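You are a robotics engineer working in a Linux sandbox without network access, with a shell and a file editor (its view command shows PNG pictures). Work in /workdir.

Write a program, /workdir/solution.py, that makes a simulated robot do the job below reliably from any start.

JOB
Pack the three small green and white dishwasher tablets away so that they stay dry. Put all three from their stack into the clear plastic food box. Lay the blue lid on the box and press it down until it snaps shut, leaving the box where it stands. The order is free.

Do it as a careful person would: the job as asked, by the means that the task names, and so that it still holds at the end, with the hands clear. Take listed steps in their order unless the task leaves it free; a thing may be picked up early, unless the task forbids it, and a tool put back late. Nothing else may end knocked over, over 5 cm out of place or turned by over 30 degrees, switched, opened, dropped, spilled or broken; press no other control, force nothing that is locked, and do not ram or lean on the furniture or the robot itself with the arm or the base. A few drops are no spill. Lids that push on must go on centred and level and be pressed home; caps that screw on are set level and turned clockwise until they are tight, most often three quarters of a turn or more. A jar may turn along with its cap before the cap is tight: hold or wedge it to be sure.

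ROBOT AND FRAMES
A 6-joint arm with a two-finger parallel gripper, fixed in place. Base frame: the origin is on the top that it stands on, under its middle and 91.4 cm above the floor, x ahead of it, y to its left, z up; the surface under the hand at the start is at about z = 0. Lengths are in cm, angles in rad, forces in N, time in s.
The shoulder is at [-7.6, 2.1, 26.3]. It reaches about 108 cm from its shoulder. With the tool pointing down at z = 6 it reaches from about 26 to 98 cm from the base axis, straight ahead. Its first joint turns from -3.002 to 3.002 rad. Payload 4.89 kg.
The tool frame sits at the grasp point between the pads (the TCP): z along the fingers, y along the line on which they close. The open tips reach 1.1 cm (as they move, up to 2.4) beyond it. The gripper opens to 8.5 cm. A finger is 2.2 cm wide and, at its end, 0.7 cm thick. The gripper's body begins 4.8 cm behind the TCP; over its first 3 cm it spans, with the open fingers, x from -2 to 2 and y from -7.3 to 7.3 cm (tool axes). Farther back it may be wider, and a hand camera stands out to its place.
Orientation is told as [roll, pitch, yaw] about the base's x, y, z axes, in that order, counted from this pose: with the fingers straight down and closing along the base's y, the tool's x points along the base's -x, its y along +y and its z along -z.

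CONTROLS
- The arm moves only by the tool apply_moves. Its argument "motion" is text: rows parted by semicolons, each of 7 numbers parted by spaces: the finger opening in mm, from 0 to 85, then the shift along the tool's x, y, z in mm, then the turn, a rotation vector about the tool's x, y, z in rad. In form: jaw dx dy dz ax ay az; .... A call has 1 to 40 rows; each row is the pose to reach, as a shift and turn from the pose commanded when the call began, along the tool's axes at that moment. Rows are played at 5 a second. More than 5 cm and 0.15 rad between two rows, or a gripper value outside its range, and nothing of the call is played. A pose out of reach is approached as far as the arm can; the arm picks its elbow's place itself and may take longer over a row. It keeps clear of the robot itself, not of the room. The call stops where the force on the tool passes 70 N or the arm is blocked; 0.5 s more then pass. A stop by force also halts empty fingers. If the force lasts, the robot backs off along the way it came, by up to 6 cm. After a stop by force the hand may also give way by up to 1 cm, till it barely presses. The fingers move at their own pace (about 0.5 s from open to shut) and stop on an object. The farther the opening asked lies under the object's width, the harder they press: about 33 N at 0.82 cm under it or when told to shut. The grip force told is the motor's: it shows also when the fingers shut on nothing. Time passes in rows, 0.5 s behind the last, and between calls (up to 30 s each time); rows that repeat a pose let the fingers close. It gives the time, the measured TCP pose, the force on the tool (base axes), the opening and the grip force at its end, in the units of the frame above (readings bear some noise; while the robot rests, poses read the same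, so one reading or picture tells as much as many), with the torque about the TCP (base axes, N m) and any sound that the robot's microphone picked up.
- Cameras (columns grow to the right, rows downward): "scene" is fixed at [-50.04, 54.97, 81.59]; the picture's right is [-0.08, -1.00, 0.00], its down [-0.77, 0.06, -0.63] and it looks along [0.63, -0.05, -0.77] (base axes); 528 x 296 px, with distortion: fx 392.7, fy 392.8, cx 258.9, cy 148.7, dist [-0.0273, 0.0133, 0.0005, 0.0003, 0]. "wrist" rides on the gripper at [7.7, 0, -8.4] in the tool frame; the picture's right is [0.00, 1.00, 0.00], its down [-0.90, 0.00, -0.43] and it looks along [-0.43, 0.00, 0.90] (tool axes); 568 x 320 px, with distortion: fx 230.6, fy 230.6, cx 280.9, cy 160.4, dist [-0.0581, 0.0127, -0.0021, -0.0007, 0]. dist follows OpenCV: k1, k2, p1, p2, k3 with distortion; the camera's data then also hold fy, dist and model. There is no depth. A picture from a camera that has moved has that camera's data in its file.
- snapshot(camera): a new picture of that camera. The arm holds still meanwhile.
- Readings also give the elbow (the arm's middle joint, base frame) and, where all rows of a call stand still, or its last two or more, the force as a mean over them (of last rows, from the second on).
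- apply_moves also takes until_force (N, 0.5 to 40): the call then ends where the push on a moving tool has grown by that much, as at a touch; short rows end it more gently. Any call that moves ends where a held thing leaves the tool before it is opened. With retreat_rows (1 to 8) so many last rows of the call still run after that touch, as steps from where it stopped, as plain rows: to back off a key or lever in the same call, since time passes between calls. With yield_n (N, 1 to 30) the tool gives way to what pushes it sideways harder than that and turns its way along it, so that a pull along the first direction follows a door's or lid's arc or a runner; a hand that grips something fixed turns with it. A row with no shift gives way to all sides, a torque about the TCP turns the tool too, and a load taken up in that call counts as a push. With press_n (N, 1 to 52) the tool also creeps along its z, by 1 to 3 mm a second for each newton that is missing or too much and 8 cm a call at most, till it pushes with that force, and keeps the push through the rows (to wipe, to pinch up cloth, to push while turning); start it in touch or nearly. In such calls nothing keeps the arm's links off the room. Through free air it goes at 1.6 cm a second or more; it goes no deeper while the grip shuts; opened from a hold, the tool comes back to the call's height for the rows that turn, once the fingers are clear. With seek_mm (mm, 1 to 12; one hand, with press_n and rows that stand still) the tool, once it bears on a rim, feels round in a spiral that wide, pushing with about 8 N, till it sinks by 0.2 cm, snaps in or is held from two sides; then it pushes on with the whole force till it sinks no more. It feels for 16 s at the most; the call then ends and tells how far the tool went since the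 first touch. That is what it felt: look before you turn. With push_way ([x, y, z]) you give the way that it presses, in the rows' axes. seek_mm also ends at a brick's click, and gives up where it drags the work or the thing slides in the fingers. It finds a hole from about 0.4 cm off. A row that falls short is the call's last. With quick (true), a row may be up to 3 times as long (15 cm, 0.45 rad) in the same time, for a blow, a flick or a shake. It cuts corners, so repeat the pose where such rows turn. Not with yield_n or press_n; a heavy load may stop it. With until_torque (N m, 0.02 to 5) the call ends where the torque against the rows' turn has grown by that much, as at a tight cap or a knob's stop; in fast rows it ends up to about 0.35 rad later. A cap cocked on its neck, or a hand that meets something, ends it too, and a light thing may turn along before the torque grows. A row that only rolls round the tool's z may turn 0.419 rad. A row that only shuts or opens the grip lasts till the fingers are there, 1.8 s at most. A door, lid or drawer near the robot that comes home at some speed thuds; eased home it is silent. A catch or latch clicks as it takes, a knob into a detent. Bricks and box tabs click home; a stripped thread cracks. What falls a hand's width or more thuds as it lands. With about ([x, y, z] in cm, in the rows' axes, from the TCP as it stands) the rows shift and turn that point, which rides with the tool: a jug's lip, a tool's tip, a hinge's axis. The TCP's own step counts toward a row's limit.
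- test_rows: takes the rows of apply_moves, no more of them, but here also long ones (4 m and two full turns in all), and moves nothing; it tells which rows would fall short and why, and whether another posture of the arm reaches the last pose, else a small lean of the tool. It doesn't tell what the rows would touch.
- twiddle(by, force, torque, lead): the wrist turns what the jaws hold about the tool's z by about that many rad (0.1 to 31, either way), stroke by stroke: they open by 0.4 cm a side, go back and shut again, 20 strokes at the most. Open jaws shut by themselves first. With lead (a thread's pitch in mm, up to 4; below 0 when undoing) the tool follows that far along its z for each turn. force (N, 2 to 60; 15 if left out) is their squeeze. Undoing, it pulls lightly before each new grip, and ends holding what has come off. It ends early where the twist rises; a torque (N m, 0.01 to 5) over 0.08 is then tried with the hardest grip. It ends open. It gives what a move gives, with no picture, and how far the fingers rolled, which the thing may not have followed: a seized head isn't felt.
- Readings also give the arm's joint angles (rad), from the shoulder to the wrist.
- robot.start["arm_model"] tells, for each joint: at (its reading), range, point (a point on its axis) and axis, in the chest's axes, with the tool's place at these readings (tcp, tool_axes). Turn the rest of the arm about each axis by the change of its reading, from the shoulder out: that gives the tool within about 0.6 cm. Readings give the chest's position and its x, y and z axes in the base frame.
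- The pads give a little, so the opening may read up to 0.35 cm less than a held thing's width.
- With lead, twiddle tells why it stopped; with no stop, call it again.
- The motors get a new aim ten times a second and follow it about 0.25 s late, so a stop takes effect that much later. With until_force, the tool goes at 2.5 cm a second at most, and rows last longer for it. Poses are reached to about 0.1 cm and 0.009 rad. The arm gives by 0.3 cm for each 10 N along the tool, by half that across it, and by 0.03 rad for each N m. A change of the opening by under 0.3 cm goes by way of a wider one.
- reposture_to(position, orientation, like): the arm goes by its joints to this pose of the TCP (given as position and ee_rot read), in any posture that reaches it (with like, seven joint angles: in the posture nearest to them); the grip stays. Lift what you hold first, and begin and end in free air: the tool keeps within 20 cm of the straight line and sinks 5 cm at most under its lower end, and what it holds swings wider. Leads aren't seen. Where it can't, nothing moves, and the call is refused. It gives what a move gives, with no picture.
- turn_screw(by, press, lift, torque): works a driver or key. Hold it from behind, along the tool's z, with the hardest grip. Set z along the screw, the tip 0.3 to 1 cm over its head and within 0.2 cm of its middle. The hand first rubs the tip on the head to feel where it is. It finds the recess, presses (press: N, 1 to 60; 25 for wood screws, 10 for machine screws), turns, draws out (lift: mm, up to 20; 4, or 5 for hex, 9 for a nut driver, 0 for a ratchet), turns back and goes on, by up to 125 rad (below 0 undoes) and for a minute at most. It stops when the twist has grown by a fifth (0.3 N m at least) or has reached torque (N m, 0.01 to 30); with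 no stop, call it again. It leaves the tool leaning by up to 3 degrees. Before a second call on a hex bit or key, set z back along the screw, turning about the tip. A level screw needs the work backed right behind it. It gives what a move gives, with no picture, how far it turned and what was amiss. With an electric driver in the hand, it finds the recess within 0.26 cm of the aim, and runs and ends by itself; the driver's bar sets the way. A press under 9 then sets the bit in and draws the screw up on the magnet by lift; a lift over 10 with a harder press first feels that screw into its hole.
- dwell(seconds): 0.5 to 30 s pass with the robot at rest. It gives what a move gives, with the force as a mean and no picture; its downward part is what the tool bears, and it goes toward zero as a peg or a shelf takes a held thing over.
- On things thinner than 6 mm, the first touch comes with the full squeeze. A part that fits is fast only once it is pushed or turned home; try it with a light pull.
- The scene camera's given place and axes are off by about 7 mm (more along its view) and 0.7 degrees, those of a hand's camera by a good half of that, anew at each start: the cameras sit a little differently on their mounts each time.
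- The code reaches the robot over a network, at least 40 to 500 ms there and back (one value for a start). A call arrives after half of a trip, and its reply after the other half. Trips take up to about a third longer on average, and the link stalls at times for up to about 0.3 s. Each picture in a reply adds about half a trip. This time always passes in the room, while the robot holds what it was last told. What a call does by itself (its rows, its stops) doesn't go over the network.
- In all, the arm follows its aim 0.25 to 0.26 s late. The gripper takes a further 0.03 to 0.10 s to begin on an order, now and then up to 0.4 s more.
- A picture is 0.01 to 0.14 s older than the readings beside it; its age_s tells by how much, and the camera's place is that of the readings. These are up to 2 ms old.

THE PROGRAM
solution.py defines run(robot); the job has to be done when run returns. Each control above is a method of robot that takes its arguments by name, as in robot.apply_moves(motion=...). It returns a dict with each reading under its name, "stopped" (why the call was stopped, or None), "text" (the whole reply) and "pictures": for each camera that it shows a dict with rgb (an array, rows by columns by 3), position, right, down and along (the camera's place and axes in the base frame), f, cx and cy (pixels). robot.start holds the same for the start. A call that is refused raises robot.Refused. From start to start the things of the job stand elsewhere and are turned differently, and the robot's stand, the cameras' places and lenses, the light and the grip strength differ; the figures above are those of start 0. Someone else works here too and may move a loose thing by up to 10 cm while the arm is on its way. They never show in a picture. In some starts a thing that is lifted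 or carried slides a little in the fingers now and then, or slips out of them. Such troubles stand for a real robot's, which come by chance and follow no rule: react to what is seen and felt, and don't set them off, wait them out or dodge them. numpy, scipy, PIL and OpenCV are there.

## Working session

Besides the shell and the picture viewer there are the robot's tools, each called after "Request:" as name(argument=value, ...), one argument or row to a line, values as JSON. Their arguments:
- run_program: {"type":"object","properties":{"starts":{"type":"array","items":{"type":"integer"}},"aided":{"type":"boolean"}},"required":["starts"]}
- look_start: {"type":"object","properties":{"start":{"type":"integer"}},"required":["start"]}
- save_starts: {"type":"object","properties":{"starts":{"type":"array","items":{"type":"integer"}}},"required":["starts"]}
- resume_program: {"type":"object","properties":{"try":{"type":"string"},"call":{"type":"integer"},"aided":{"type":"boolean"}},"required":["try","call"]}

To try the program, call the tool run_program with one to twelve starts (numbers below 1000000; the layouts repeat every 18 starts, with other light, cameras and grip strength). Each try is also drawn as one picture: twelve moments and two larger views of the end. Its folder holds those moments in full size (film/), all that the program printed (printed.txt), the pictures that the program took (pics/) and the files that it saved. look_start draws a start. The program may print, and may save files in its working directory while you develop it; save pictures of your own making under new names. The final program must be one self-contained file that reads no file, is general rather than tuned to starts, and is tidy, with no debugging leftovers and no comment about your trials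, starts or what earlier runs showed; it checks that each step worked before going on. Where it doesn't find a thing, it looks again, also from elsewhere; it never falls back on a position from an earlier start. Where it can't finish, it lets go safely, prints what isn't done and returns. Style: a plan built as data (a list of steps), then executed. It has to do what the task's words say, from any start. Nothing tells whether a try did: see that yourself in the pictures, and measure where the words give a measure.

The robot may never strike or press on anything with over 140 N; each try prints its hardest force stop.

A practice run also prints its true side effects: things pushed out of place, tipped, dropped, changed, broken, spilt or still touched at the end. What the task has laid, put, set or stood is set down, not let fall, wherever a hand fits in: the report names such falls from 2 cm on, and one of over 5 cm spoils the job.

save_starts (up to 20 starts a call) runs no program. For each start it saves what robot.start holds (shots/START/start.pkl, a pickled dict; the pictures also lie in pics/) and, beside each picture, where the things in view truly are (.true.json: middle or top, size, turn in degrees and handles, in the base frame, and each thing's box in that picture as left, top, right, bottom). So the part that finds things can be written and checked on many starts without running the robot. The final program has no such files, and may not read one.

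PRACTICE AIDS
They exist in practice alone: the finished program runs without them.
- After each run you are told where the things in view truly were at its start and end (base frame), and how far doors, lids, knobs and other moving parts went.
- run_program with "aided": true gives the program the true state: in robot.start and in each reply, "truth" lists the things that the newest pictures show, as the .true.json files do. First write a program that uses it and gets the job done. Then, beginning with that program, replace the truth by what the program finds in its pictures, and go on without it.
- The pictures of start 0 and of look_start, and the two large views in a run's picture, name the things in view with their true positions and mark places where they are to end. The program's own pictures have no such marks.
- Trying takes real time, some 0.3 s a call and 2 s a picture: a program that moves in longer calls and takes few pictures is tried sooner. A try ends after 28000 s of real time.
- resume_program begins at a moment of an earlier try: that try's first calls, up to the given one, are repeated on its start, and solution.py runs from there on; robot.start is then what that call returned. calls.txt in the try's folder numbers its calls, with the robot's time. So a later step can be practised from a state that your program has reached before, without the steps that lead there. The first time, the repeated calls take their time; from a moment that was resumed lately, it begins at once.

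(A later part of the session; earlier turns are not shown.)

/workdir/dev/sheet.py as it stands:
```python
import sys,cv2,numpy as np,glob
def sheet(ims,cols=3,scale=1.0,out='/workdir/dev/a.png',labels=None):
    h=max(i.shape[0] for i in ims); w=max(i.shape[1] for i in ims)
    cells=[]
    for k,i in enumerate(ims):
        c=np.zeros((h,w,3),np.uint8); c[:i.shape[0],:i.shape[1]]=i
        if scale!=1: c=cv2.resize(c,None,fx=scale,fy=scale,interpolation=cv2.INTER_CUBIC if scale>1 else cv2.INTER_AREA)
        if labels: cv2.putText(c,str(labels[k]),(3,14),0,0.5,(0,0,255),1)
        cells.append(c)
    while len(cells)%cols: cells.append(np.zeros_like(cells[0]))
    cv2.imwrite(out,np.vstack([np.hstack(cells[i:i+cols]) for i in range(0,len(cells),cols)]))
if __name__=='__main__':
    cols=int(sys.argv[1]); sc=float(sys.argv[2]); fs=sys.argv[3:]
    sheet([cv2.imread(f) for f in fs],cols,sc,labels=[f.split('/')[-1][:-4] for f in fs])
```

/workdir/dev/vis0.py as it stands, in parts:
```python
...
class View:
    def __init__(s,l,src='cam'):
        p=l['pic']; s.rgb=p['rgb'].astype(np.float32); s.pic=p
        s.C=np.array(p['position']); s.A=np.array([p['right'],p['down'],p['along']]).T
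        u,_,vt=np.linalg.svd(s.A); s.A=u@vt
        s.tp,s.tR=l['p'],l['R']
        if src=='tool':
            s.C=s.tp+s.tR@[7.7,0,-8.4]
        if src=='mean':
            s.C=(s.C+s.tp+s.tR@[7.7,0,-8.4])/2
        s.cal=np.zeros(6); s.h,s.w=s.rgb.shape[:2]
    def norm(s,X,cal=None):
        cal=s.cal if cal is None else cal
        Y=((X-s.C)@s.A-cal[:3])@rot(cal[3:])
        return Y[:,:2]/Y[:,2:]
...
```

```bash
cd /workdir; cat > dev/part1.py <<'E'
"""Pack three dishwasher tablets into the clear food box and snap its lid shut.

Things are found by fitting their outlines to the pictures. The lid is wider than the gripper, so
it is pinched by its raised rim. It has only a millimetre of play on the box, so it is hooked on
aslant, first over one end and then over one side, which lines box and lid up with each other.

Lengths are in cm and angles in rad. A pose is a 4 x 4 matrix, in the base frame unless told.
"""
from dataclasses import dataclass
from itertools import product

import cv2
import numpy as np
from numpy.linalg import inv, norm
from scipy.spatial.transform import Rotation

# ------------------------------------------------------------------------------------ geometry


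def shift(x=0.0, y=0.0, z=0.0):
    pose = np.eye(4)
    pose[:3, 3] = x, y, z
    return pose


def turn(x=0.0, y=0.0, z=0.0):
    """The pose turned by this rotation vector."""
    pose = np.eye(4)
    pose[:3, :3] = cv2.Rodrigues(np.array([x, y, z], float))[0]
    return pose


def from_vector(vector):
    return shift(*vector[:3]) @ turn(*vector[3:])


def to_vector(pose):
    return np.r_[pose[:3, 3], Rotation.from_matrix(pose[:3, :3]).as_rotvec()]


def transform(pose, points):
    return np.asarray(points, float) @ pose[:3, :3].T + pose[:3, 3]


def place_of(pose):
    return pose[:3, 3]


def yaw_of(pose):
    """The heading of the pose's y axis, counted from the base's y axis."""
    return np.arctan2(-pose[0, 1], pose[1, 1])


def tilt_of(pose):
    return np.arccos(min(1.0, abs(pose[2, 2])))


def at_height(pose, z):
    return shift(z=z - pose[2, 3]) @ pose


def levelled(pose, z):
    return shift(pose[0, 3], pose[1, 3], z) @ turn(z=yaw_of(pose))


def apart(a, b):
    """The distance between two poses, seen from above."""
    return norm(a[:2, 3] - b[:2, 3])


def wrap(angle, period=2 * np.pi):
    return (angle + period / 2) % period - period / 2


def facing_like(pose, other):
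    """Of the two equal poses of an oblong thing, the one that faces more like the other pose."""
    return pose if pose[:3, 0] @ other[:3, 0] >= 0 else pose @ turn(z=np.pi)


def block(xs, ys, zs):
    return np.array(list(product(xs, ys, zs)), float)


def ring(half_length, half_width, radius, z):
    """Points round a level rectangle with rounded corners."""
    angle = (np.linspace(0, 1, 9) + np.arange(4)[:, None]).ravel() * np.pi / 2
    side = np.repeat([[1, 1], [-1, 1], [-1, -1], [1, -1]], 9, axis=0)
    xy = side * [half_length - radius, half_width - radius] + radius * np.c_[np.cos(angle), np.sin(angle)]
    return np.c_[xy, np.full(len(xy), z)]


def gap_to(points, pose, half_length, half_width):
    """How far the points lie outside a rectangle, seen from above; negative inside it."""
    over = abs(transform(inv(pose), points)[..., :2]) - [half_length, half_width]
    return norm(np.maximum(over, 0), axis=-1) + np.minimum(over.max(axis=-1), 0)


# ---------------------------------------------------------------------------------- the things

TABLETS = 3
TABLET_SIZE = (3.6, 2.6, 1.6)
TOPPLED_SIZES = [TABLET_SIZE, (3.6, 1.6, 2.6), (2.6, 1.6, 3.6)]
TABLET_GREEN = np.vstack([ring(1.77, 1.27, 0.33, 0.62), ring(1.79, 1.29, 0.35, 0.25)])

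# The box's frame lies on the counter under its middle, with x along its length.
BOX_HALF = (8.1, 4.5)
BOX_HEIGHT = 6.1
BOX_FLOOR = 0.4
BOX_OUTSIDE = np.vstack([ring(8.07, 4.48, 2.55, 5.95), ring(8.07, 4.48, 2.55, 5.35), ring(6.8, 3.25, 1.8, 0.1)])
BOX_BOTTOM = ring(6.76, 3.18, 1.8, 0.1)

# The lid's frame lies in the middle of its underside, which rests on the box's rim when shut.
LID_HALF = (8.5, 4.9)
LID_INSIDE_HALF = (8.2, 4.6)
LID_SKIRT = 0.9
LID_TABS = 1.9
LID_PANEL = 0.41
LID_RIM_WIDTH = 1.2
LID_OUTSIDE = np.vstack([ring(8.46 - inset, 4.85 - inset, 2.95 - inset, z) for inset, z in
                         [(0, -0.9), (0, 0.52), (0.08, 0.65), (0.25, 0.73), (0.5, 0.77)]])


@dataclass
class Tablet:
    """A tablet's middle, with z up, and its size along that pose's axes."""
    pose: np.ndarray
    size: tuple = TABLET_SIZE

    @property
    def foot(self):
        return self.pose[2, 3] - self.size[2] / 2

    @property
    def corners(self):
        return block(*[(-s / 2, s / 2) for s in self.size])


# --------------------------------------------------------------------------------- the gripper

DOWN = np.diag([-1.0, 1.0, -1.0, 1.0])


def tip_reach(opening):
    """How far the finger tips stand out beyond the TCP."""
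    return np.interp(opening, [0, 1.5, 4, 6, 8.5], [2.39, 2.43, 2.26, 1.9, 1.09])


def hand_parts(opening):
    """The gripper as convex parts, each given by its corners in the tool's frame."""
    tip, pad = tip_reach(opening), opening / 2
    waist = block((-1.2, 1.2), (pad, pad + 1.6), [tip - 3.3])
    knuckle = block((-1.9, 1.9), (pad, pad + 3.3), [tip - 4.9])
    finger = np.vstack([block((-1.1, 1.1), (pad, pad + 1.1), [tip]), waist])
    links = np.vstack([knuckle, block((-2, 2), (0.5, 7.3), [-6.5])])
    side = [finger, np.vstack([waist, knuckle]), links]
    return side + [part * [1, -1, 1] for part in side] + [block((-2.8, 2.8), (-4, 4), (-7, -6.5))]


# ---------------------------------------------------------------------------------- perception


class View:
    """A picture with its camera, its colour measures and the part of it that nothing hides."""

    def __init__(self, picture, mount=np.eye(4), hidden=()):
        self.nominal = shift(*picture["position"])
        axes = np.array([picture[key] for key in ("right", "down", "along")], float).T
        self.nominal[:3, :3] = Rotation.from_matrix(axes).as_matrix()
        self.camera = self.nominal @ mount
        self.matrix = np.array([[picture["f"], 0, picture["cx"]],
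                                [0, picture.get("fy", picture["f"]), picture["cy"]], [0, 0, 1]], float)
        self.dist = np.array(picture.get("dist", np.zeros(5)), float)
        rgb = cv2.GaussianBlur(np.asarray(picture["rgb"], np.float32), (0, 0), 0.6)
        red, green, blue = cv2.split(rgb)
        self.blueness = blue - red
        self.greenness = green - red
        self.paleness = blue / (red + 5)
        self.is_blue = (blue > 1.25 * red + 6) & (blue > 1.12 * green)
        self.is_green = (green > 1.13 * red + 4) & (green > 1.06 * blue) & (green < 1.75 * blue)
        self.brightness = green
        blocked = np.ones(red.shape, bool)
        blocked[2:-2, 2:-2] = False
        for points in hidden:
            blocked |= self.cover(points, margin=4)
        self.clear = ~blocked

    def rays(self, points, camera=None):
        local = transform(inv(self.camera if camera is None else camera), points)
        return local[:, :2] / np.maximum(local[:, 2:], 0.5)

    def project(self, points, camera=None):
        x, y = np.clip(self.rays(points, camera), -3, 3).T
        k1, k2, p1, p2, k3 = self.dist
        r2 = np.minimum(x * x + y * y, 2.5)
        gain = 1 + r2 * (k1 + r2 * (k2 + r2 * k3))
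        bent = np.c_[x * gain + 2 * p1 * x * y + p2 * (r2 + 2 * x * x),
                     y * gain + p1 * (r2 + 2 * y * y) + 2 * p2 * x * y]
        return bent * np.diag(self.matrix)[:2] + self.matrix[:2, 2]

    def on_plane(self, pixels, z):
        """Where the pixels' rays meet the level plane at this height."""
        flat = cv2.undistortPoints(np.asarray(pixels, float).reshape(-1, 1, 2), self.matrix, self.dist)[:, 0]
        way = np.c_[flat, np.ones(len(flat))] @ self.camera[:3, :3].T
        return place_of(self.camera) + way * (z - self.camera[2, 3]) / np.minimum(way[:, 2:], -0.05)

    def cover(self, points, margin=0):
        """The pixels that a convex body covers."""
        mask = np.zeros(self.blueness.shape, np.uint8)
        hull = cv2.convexHull(np.round(self.project(points)).astype(np.int32))
        cv2.fillConvexPoly(mask, hull, 1)
        if margin:
            cv2.polylines(mask, [hull], True, 1, 2 * margin)
        return mask > 0

    def share(self, mask, points):
        """The share of a convex body's unhidden pixels that lies in the mask."""
        covered = self.cover(points) & self.clear
        return mask[covered].mean() if covered.any() else 0.0

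    @staticmethod
    def sample(image, pixels):
        xy = np.asarray(pixels, np.float32).reshape(len(pixels), -1, 2)
        values = cv2.remap(np.asarray(image, np.float32), xy, None, cv2.INTER_LINEAR)
        return values.reshape(np.shape(pixels)[:-1])


@dataclass
class Edges:
    """Points of a thing's outline, in its own frame, and the picture's edges that match them."""
    view: View
    points: np.ndarray
    pixels: np.ndarray
    normals: np.ndarray
    visible: int
    total: int

    def misfit(self, pose, camera=None):
        return np.sum((self.view.project(transform(pose, self.points), camera) - self.pixels) * self.normals, axis=1)


@dataclass
class Fit:
    pose: np.ndarray
    match: float
    seen: float


def trace(view, pose, body, image, least_step, reach, wanted=None):
    """Search along a convex body's outline for the edges at which the image falls outwards."""
    rays = view.rays(transform(pose, body))
    hull = cv2.convexHull(rays.astype(np.float32), returnPoints=False)[:, 0]
    hull = np.r_[hull, hull[0]]
    length = np.r_[0, np.cumsum(norm(np.diff(rays[hull], axis=0), axis=1))]
    count = int(np.clip(length[-1] * view.matrix[0, 0] / 3, 24, 240))
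    spots = np.linspace(0, length[-1], count, endpoint=False)
    points = np.column_stack([np.interp(spots, length, column) for column in body[hull].T])
    pixels = view.project(transform(pose, points))
    along = np.roll(pixels, -1, axis=0) - np.roll(pixels, 1, axis=0)
    along /= norm(along, axis=1, keepdims=True) + 1e-9
    normals = along[:, ::-1] * [1, -1]
    normals *= np.sign(np.sum(normals * (pixels - pixels.mean(axis=0))))

    offsets = np.arange(-reach - 1, reach + 1.01, 0.5)
    lines = pixels[:, None] + offsets[:, None] * normals[:, None]
    profile = np.mean([view.sample(image, lines + k * along[:, None]) for k in (-1, 0, 1)], axis=0)
    clear = view.sample(view.clear, lines) > 0.99
    fall = (profile[:, :-4] - profile[:, 4:]) * (clear[:, :-4] & clear[:, 4:])
    offsets = offsets[2:-2]
    best = np.clip(np.argmax(fall * np.exp(-0.5 * (offsets / reach) ** 2), axis=1), 1, len(offsets) - 2)
    before, peak, after = (fall[np.arange(count), best + k] for k in (-1, 0, 1))
    fine = np.clip((before - after) / np.minimum(2 * (before - 2 * peak + after), -1e-6), -1, 1)
    found = pixels + (offsets[best] + fine / 2)[:, None] * normals

    used = np.ones(count, bool) if wanted is None else wanted(points)
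    visible = used & clear[:, clear.shape[1] // 2]
    good = visible & (peak > least_step)
    return Edges(view, points[good], found[good], normals[good], visible.sum(), used.sum())


def solve(misfit, start, spread, softness):
    """Robust least squares for parameters that are expected to be zero, within their spread."""
    values = np.array(start, float)
    for _ in range(3):
        error = misfit(values)
        slope = np.column_stack([(misfit(values + step) - error) / 1e-4 for step in 1e-4 * np.eye(len(values))])
        weighted = slope.T / (1 + (error / softness) ** 2) / softness ** 2
        values -= np.linalg.solve(weighted @ slope + np.diag(spread ** -2.0), weighted @ error + values / spread ** 2)
    return values


def fit(tracer, view, start, spread, reaches):
    """Move a thing from its start pose until its outline lies on the picture's edges."""
    change = np.zeros(6)
    for reach in reaches:
        edges = tracer(view, start @ from_vector(change), reach)
        if sum(len(e.points) for e in edges) < 8:
            return Fit(start, 0.0, 0.0)
        change = solve(lambda v: np.concatenate([e.misfit(start @ from_vector(v)) for e in edges]),
                       change, np.array(spread, float), max(0.6, reach / 3))
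    pose = start @ from_vector(change)
    edges = tracer(view, pose, 3)
    visible = sum(e.visible for e in edges)
    matched = sum(np.sum(abs(e.misfit(pose)) < 1.1) for e in edges)
    return Fit(pose, matched / max(visible, 1), visible / max(sum(e.total for e in edges), 1))


STANDING = (3, 3, 1e-4, 1e-4, 1e-4, 0.5)
LEVEL = (3, 3, 2, 1e-4, 1e-4, 0.5)
LOOSE = (3, 3, 3, 0.15, 0.15, 0.5)


def lid_edges(view, pose, reach):
    def beside_tabs(points):
        return abs(points[:, 1]) > 2.8
    return [trace(view, pose, LID_OUTSIDE, view.blueness, 14, reach, beside_tabs)]


def box_edges(view, pose, reach):
    paleness = np.minimum(view.paleness, 1.1)
    return [trace(view, pose, BOX_OUTSIDE, paleness, 0.015, reach),
            trace(view, pose, BOX_BOTTOM, -paleness, 0.012, reach)]


def green_edges(view, pose, reach):
    return [trace(view, pose, TABLET_GREEN, view.greenness, 8, reach)]


def blobs(mask, least_area):
    """The outer borders of the mask's patches."""
    borders, _ = cv2.findContours(mask.astype(np.uint8), cv2.RETR_EXTERNAL, cv2.CHAIN_APPROX_NONE)
    return [border[:, 0] for border in borders if cv2.contourArea(border) >= least_area]


def rectangle(view, border, z):
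    """The smallest rectangle round a patch taken to lie at this height: pose, length, width."""
    (x, y), (a, b), degrees = cv2.minAreaRect(view.on_plane(border, z)[:, :2].astype(np.float32))
    return shift(x, y, z) @ turn(z=np.radians(degrees if a >= b else degrees + 90)), max(a, b), min(a, b)


def find_lid(view):
    """The lid's pose, whether it lies flat or leans on something, or None."""
    fits = []
    for border, z in product(blobs(view.is_blue & view.clear, 300), (LID_TABS, BOX_HEIGHT)):
        start, length, width = rectangle(view, border, z)
        if not (11 < length < 23 and 6 < width < 15):
            continue
        flat = fit(lid_edges, view, start, LEVEL, (14, 8, 4, 2))
        for found in (flat, fit(lid_edges, view, flat.pose, LOOSE, (14, 8, 5, 3, 2, 2))):
            blue = view.share(view.is_blue, transform(found.pose, LID_OUTSIDE))
            if found.match > 0.7 and found.seen > 0.55 and blue > 0.75 and -1 < found.pose[2, 3] < 11:
                fits.append((found.match + 0.03 * (found is flat), found.pose))
    return max(fits, key=lambda entry: entry[0])[1] if fits else None


def refit_box(view, start, least_seen=0.5):
    """The box's pose if it stands close to this one, or None."""
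    found = fit(box_edges, view, start, STANDING, (8, 5, 3, 2))
    return found.pose if found.match > 0.55 and found.seen > least_seen else None


def box_candidates(view, around, cell=0.3, span=45):
    """Poses at which a plan view of the picture shows the box's pale rim and its darker bottom."""
    steps = np.arange(-span, span, cell)
    x, y = np.meshgrid(around[0] + steps, around[1] + steps)
    usable = view.clear & ~cv2.dilate(view.is_blue.astype(np.uint8), np.ones((7, 7), np.uint8)).astype(bool)
    layers = []
    for outline, sign, step in ((BOX_OUTSIDE[:36], -1, 0.05), (BOX_BOTTOM, 1, 0.03)):
        pixels = view.project(np.c_[x.ravel(), y.ravel(), np.full(x.size, outline[0, 2])]).reshape(*x.shape, 2)
        plan = cv2.GaussianBlur(view.sample(view.paleness, pixels), (0, 0), 1.0)
        valid = cv2.erode((view.sample(usable, pixels) > 0.99).astype(np.uint8), np.ones((5, 5), np.uint8))
        rise_y, rise_x = np.gradient(3 * plan)
        scale = sign * valid / np.maximum(np.hypot(rise_x, rise_y), step)
        layers.append((outline, np.float32(rise_x * scale), np.float32(rise_y * scale)))
    yaws = np.radians(np.arange(0, 180, 4))
    half = int(11 / cell)
    scores = np.zeros((len(yaws), *x.shape), np.float32)
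    for (k, yaw), (outline, rise_x, rise_y) in product(enumerate(yaws), layers):
        inside = np.zeros((2 * half + 1,) * 2, np.uint8)
        corners = (transform(turn(z=yaw), outline)[:, :2] / cell + half) * 16
        cv2.fillConvexPoly(inside, np.round(corners).astype(np.int32), 255, cv2.LINE_AA, 4)
        out_y, out_x = np.gradient(-np.float32(inside))
        total = np.hypot(out_x, out_y).sum()
        scores[k] += (cv2.filter2D(rise_x, -1, out_x) + cv2.filter2D(rise_y, -1, out_y)) / total
    best = scores.max(axis=0)
    for _ in range(4):
        spot = np.unravel_index(np.argmax(best), best.shape)
        yield shift(x[spot], y[spot]) @ turn(z=yaws[np.argmax(scores[:, spot[0], spot[1]])])
        best[np.hypot(x - x[spot], y - y[spot]) < 3] = -np.inf


def find_box(view, least_seen=0.5):
    """The pose of the open box, or None."""
    middle = view.on_plane([view.matrix[:2, 2] * [1, 0.8]], 0)[0]
    fits = [fit(box_edges, view, start, STANDING, (4, 3, 2)) for start in box_candidates(view, middle)]
    fits = [found for found in fits if found.match > 0.55 and found.seen > least_seen
            and view.share(view.is_blue, transform(found.pose, BOX_OUTSIDE)) < 0.3]
    return max(fits, key=lambda found: found.match).pose if fits else None


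def find_upright_tablets(view):
    """The tablets that show their green top."""
    tablets = []
    faces = cv2.morphologyEx((view.is_green & view.clear).astype(np.uint8), cv2.MORPH_OPEN, np.ones((5, 5), np.uint8))
    for border in blobs(faces, 50):
        fits = []
        for z in (0.8, 2.4, 4.0):
            start, length, width = rectangle(view, border, z + 0.5)
            if 2.4 < length < 5.6 and 1.6 < width < 4.6:
                for quarter in (0, 1)[:1 + (length < 1.2 * width)]:
                    fits.append(fit(green_edges, view, start @ shift(z=-0.5) @ turn(z=quarter * np.pi / 2),
                                    LEVEL, (6, 4, 2, 2)))
        fits = [found for found in fits if found.match > 0.7 and found.seen > 0.6 and -1.5 < found.pose[2, 3] < 6.5]
        if fits:
            tablets.append(Tablet(max(fits, key=lambda found: found.match).pose))
    return tablets


def find_toppled_tablets(view, upright):
    """The tablets that lie on a side or with their white face up."""
    taken = np.zeros_like(view.clear)
    for tablet in upright:
        column = np.vstack([transform(at_height(tablet.pose, z), tablet.corners) for z in (0.8, tablet.pose[2, 3])])
        taken |= view.cover(column, margin=2)
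    free = view.clear & ~taken & ~view.is_blue
    tablets = []
    counter = np.percentile(view.paleness[view.clear], 10)
    for paler in (1.45, 1.65, 1.85):
        body = ((view.paleness > paler * counter) | view.is_green) & free
        for border in blobs(cv2.morphologyEx(body.astype(np.uint8), cv2.MORPH_OPEN, np.ones((3, 3), np.uint8)), 60):
            found = toppled_tablet(view, border)
            if found and all(apart(found.pose, other.pose) > 1.5 for other in tablets):
                tablets.append(found)
    return tablets


def toppled_tablet(view, border):
    """The toppled tablet that explains this pale or green patch, or None."""
    start, length, width = rectangle(view, border, 1.4)
    if not (2.2 < length < 6.5 and 1.2 < width < 5):
        return None
    fits = []
    for size, quarter in product(TOPPLED_SIZES, range(4)):
        half = np.array(size) / 2
        body = np.vstack([ring(half[0], half[1], 0.3, z) for z in (0.1 - half[2], half[2] - 0.1)])

        def edges(view, pose, reach):
            return [trace(view, pose, body, np.minimum(view.paleness, 0.95), 0.04, reach)]
        found = fit(edges, view, at_height(start, half[2] + 0.15) @ turn(z=quarter * np.pi / 4),
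                    (3, 3, 0.1, 1e-4, 1e-4, 0.5), (7, 4, 2))
        green = view.share(view.is_green, transform(found.pose, body))
        if found.match > 0.75 and found.seen > 0.7 and (0.15 < green < 0.85 or size == TABLET_SIZE and green < 0.4):
            fits.append((found.match, Tablet(found.pose, size)))
    return max(fits, key=lambda entry: entry[0])[1] if fits else None


def calibrate(views, lid):
    """The hand camera's error on its mount, from views of the lid standing on the counter.

    Gives the mount's correction, the lid's pose and the worst view's median misfit in pixels.
    """
    def poses(values):
        return lid @ from_vector(values[:6]), from_vector(values[6:])

    def misfits(values):
        pose, mount = poses(values)
        return [e.misfit(pose, e.view.nominal @ mount) for e in edges]
    spread = np.r_[STANDING, [0.2] * 3, [0.003] * 3]
    values = np.zeros(12)
    for reach in (24, 12, 6, 3, 2):
        pose, mount = poses(values)
        for view in views:
            view.camera = view.nominal @ mount
        edges = [lid_edges(view, pose, reach)[0] for view in views]
        values = solve(lambda v: np.concatenate(misfits(v)), values, spread, max(0.6, reach / 3))
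    pose, mount = poses(values)
    return mount, pose, max(np.median(abs(error)) if len(error) > 20 else np.inf for error in misfits(values))
E
cat > dev/t3.py <<'E'
import sys,pickle,time,json; sys.path.insert(0,'dev')
from part1 import *
from sheet import sheet
def f(p): return None if p is None else (np.round(p[:3,3],2).tolist(),round(float(np.degrees(wrap(yaw_of(p),np.pi))),1),round(float(np.degrees(tilt_of(p))),1))
def mk(l,mount=np.eye(4)):
    T=shift(*l['p']); T[:3,:3]=l['R']
    return View(l['pic'],mount,[transform(T,q) for q in hand_parts(l['jaw'])])
if __name__=='__main__':
  for s in [1,2,3,7]:
    L=pickle.load(open(f'runs/009_start{s}/log.pkl','rb'))
    V=[mk(l) for l in L]
    lid=find_lid(V[0]); t=time.time()
    m,p,e=calibrate([V[i] for i in (1,2,4,5)],levelled(lid,1.9)); print(s,'cal',np.round(to_vector(m)*[1,1,1,57,57,57],2),f(p),round(e,2),round(time.time()-t,2))
    if s>2: continue
    for l in L:
        v=mk(l,m); t=time.time(); a=find_lid(v); t1=time.time(); b=find_box(v); t2=time.time(); c=find_upright_tablets(v); t3=time.time(); d=find_toppled_tablets(v,c); t4=time.time()
        print(' ',l['tag'],f(a),f(b),[f(x.pose) for x in c],[f(x.pose) for x in d],np.round([t1-t,t2-t1,t3-t2,t4-t3],1))
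E
python3 dev/t3.py
```

```text
1 cal [ 0.08 -0.11  0.24 -0.17  0.18 -0.24] ([3.95, 88.01, 1.9], 89.8, 0.0) 0.18 0.11Traceback (most recent call last):
  File "/workdir/dev/t3.py", line 16, in <module>
    v=mk(l,m); t=time.time(); a=find_lid(v); t1=time.time(); b=find_box(v); t2=time.time(); c=find_upright_tablets(v); t3=time.time(); d=find_toppled_tablets(v,c); t4=time.time()
                                                               ~~~~~~~~^^^
  File "/workdir/dev/part1.py", line 394, in find_box
    fits = [fit(box_edges, view, start, STANDING, (4, 3, 2)) for start in box_candidates(view, middle)]
                                                                          ~~~~~~~~~~~~~~^^^^^^^^^^^^^^
  File "/workdir/dev/part1.py", line 372, in box_candidates
    scale = sign * valid / np.maximum(np.hypot(rise_x, rise_y), step)
            ~~~~~^~~~~~~
OverflowError: Python integer -1 out of bounds for uint8
```

```bash
cd /workdir; sed -i 's/(BOX_OUTSIDE\[:36\], -1, 0.05), (BOX_BOTTOM, 1, 0.03)/(BOX_OUTSIDE[:36], -1.0, 0.05), (BOX_BOTTOM, 1.0, 0.03)/' dev/part1.py; python3 dev/t3.py
```

```text
1 cal [ 0.08 -0.11  0.24 -0.17  0.18 -0.24] ([3.95, 88.01, 1.9], 89.8, 0.0) 0.18 0.12
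  survey ([3.99, 88.01, 1.8], 89.8, 0.0) ([-1.45, 57.73, -0.0], -70.6, 0.0) [([4.29, 43.94, 2.1], 88.8, 0.0)] [] [0.1 1.1 0.  0.7]
  lid ([3.93, 88.01, 1.89], 89.8, 0.0) None [] [] [0.1 1.1 0.  1. ]
  lid ([3.96, 88.01, 1.9], 89.9, 0.0) None [] [] [0.1 1.1 0.  0.2]
  lid ([3.96, 88.02, 1.91], 89.8, 0.0) None [] [] [0.1 1.1 0.  0. ]
  lid ([3.95, 88.0, 1.91], 89.8, 0.0) None [] [] [0.1 1.1 0.  0. ]
  lid ([3.9, 88.12, 1.76], 89.7, 0.0) None [([3.6, 44.15, 3.12], -89.3, 0.0)] [] [0.1 1.  0.  0.2]
  box ([4.05, 88.04, 1.8], 89.8, 0.0) ([-1.4, 57.71, -0.0], -70.5, 0.0) [([4.31, 44.82, 2.97], 89.7, 0.0)] [] [0.1 1.  0.  0.7]
  box ([4.07, 87.92, 1.86], 89.8, 0.0) ([-1.41, 57.66, -0.0], -70.5, 0.0) [([4.22, 44.79, 3.37], 89.9, 0.0)] [] [0.1 0.9 0.  0.2]
  box None ([-1.43, 57.67, -0.0], -70.2, 0.0) [([3.93, 44.9, 3.73], 89.7, 0.0)] [] [0.  0.8 0.  0.1]
  tab None ([-1.37, 57.64, -0.0], -70.5, 0.0) [([3.99, 45.34, 3.3], 89.9, 0.0)] [] [0.  0.9 0.  0.3]
  tab None None [([3.92, 45.15, 3.73], -89.9, 0.0)] [] [0.  1.1 0.  0.2]
2 cal [-0.41  0.16 -0.28 -0.08  0.02  0.07] ([61.59, 62.97, 1.9], 44.9, 0.0) 0.3 0.11
  survey ([61.59, 63.0, 1.73], 44.9, 0.0) ([44.01, 54.35, -0.0], -29.0, 0.0) [([30.78, 31.83, 2.41], 44.1, 0.0)] [] [0.1 1.1 0.  0.6]
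  lid ([61.63, 62.98, 1.79], 44.8, 0.0) None [] [] [0.1 1.1 0.  0.4]
  lid ([61.59, 62.97, 1.92], 44.9, 0.0) None [] [] [0.  1.1 0.  0.1]
  lid ([61.57, 62.97, 1.9], 44.9, 0.0) None [] [] [0.1 1.1 0.  0.2]
  lid ([61.6, 62.97, 1.89], 44.9, 0.0) None [] [] [0.1 1.1 0.  0.2]
  lid ([61.6, 62.9, 1.83], 44.9, 0.0) None [] [] [0.1 1.1 0.  0.4]
  box ([61.63, 62.95, 1.72], 44.9, 0.0) ([44.04, 54.3, -0.0], -29.2, 0.0) [] [] [0.1 1.1 0.  0.2]
  box ([61.58, 62.93, 1.79], 44.9, 0.0) ([44.03, 54.33, -0.0], -29.1, 0.0) [] [] [0.1 1.1 0.  0. ]
  box None ([44.07, 54.33, -0.0], -29.0, 0.0) [([30.79, 31.94, 3.4], 43.5, 0.0)] [] [0.  1.1 0.  0.6]
  tab None None [([31.27, 32.67, 3.57], 45.2, 0.0)] [] [0.  1.1 0.  0.1]
  tab None None [([31.24, 32.63, 3.85], 45.0, 0.0)] [] [0.  1.1 0.  0.1]
3 cal [-0.25 -0.59  0.7   0.19 -0.41  0.07] ([3.98, 82.95, 1.9], -90.0, 0.0) 0.18 0.11
7 cal [ 0.45  0.28  0.48  0.07 -0.1   0.02] ([3.93, 82.93, 1.9], 89.6, 0.0) 0.24 0.11
```

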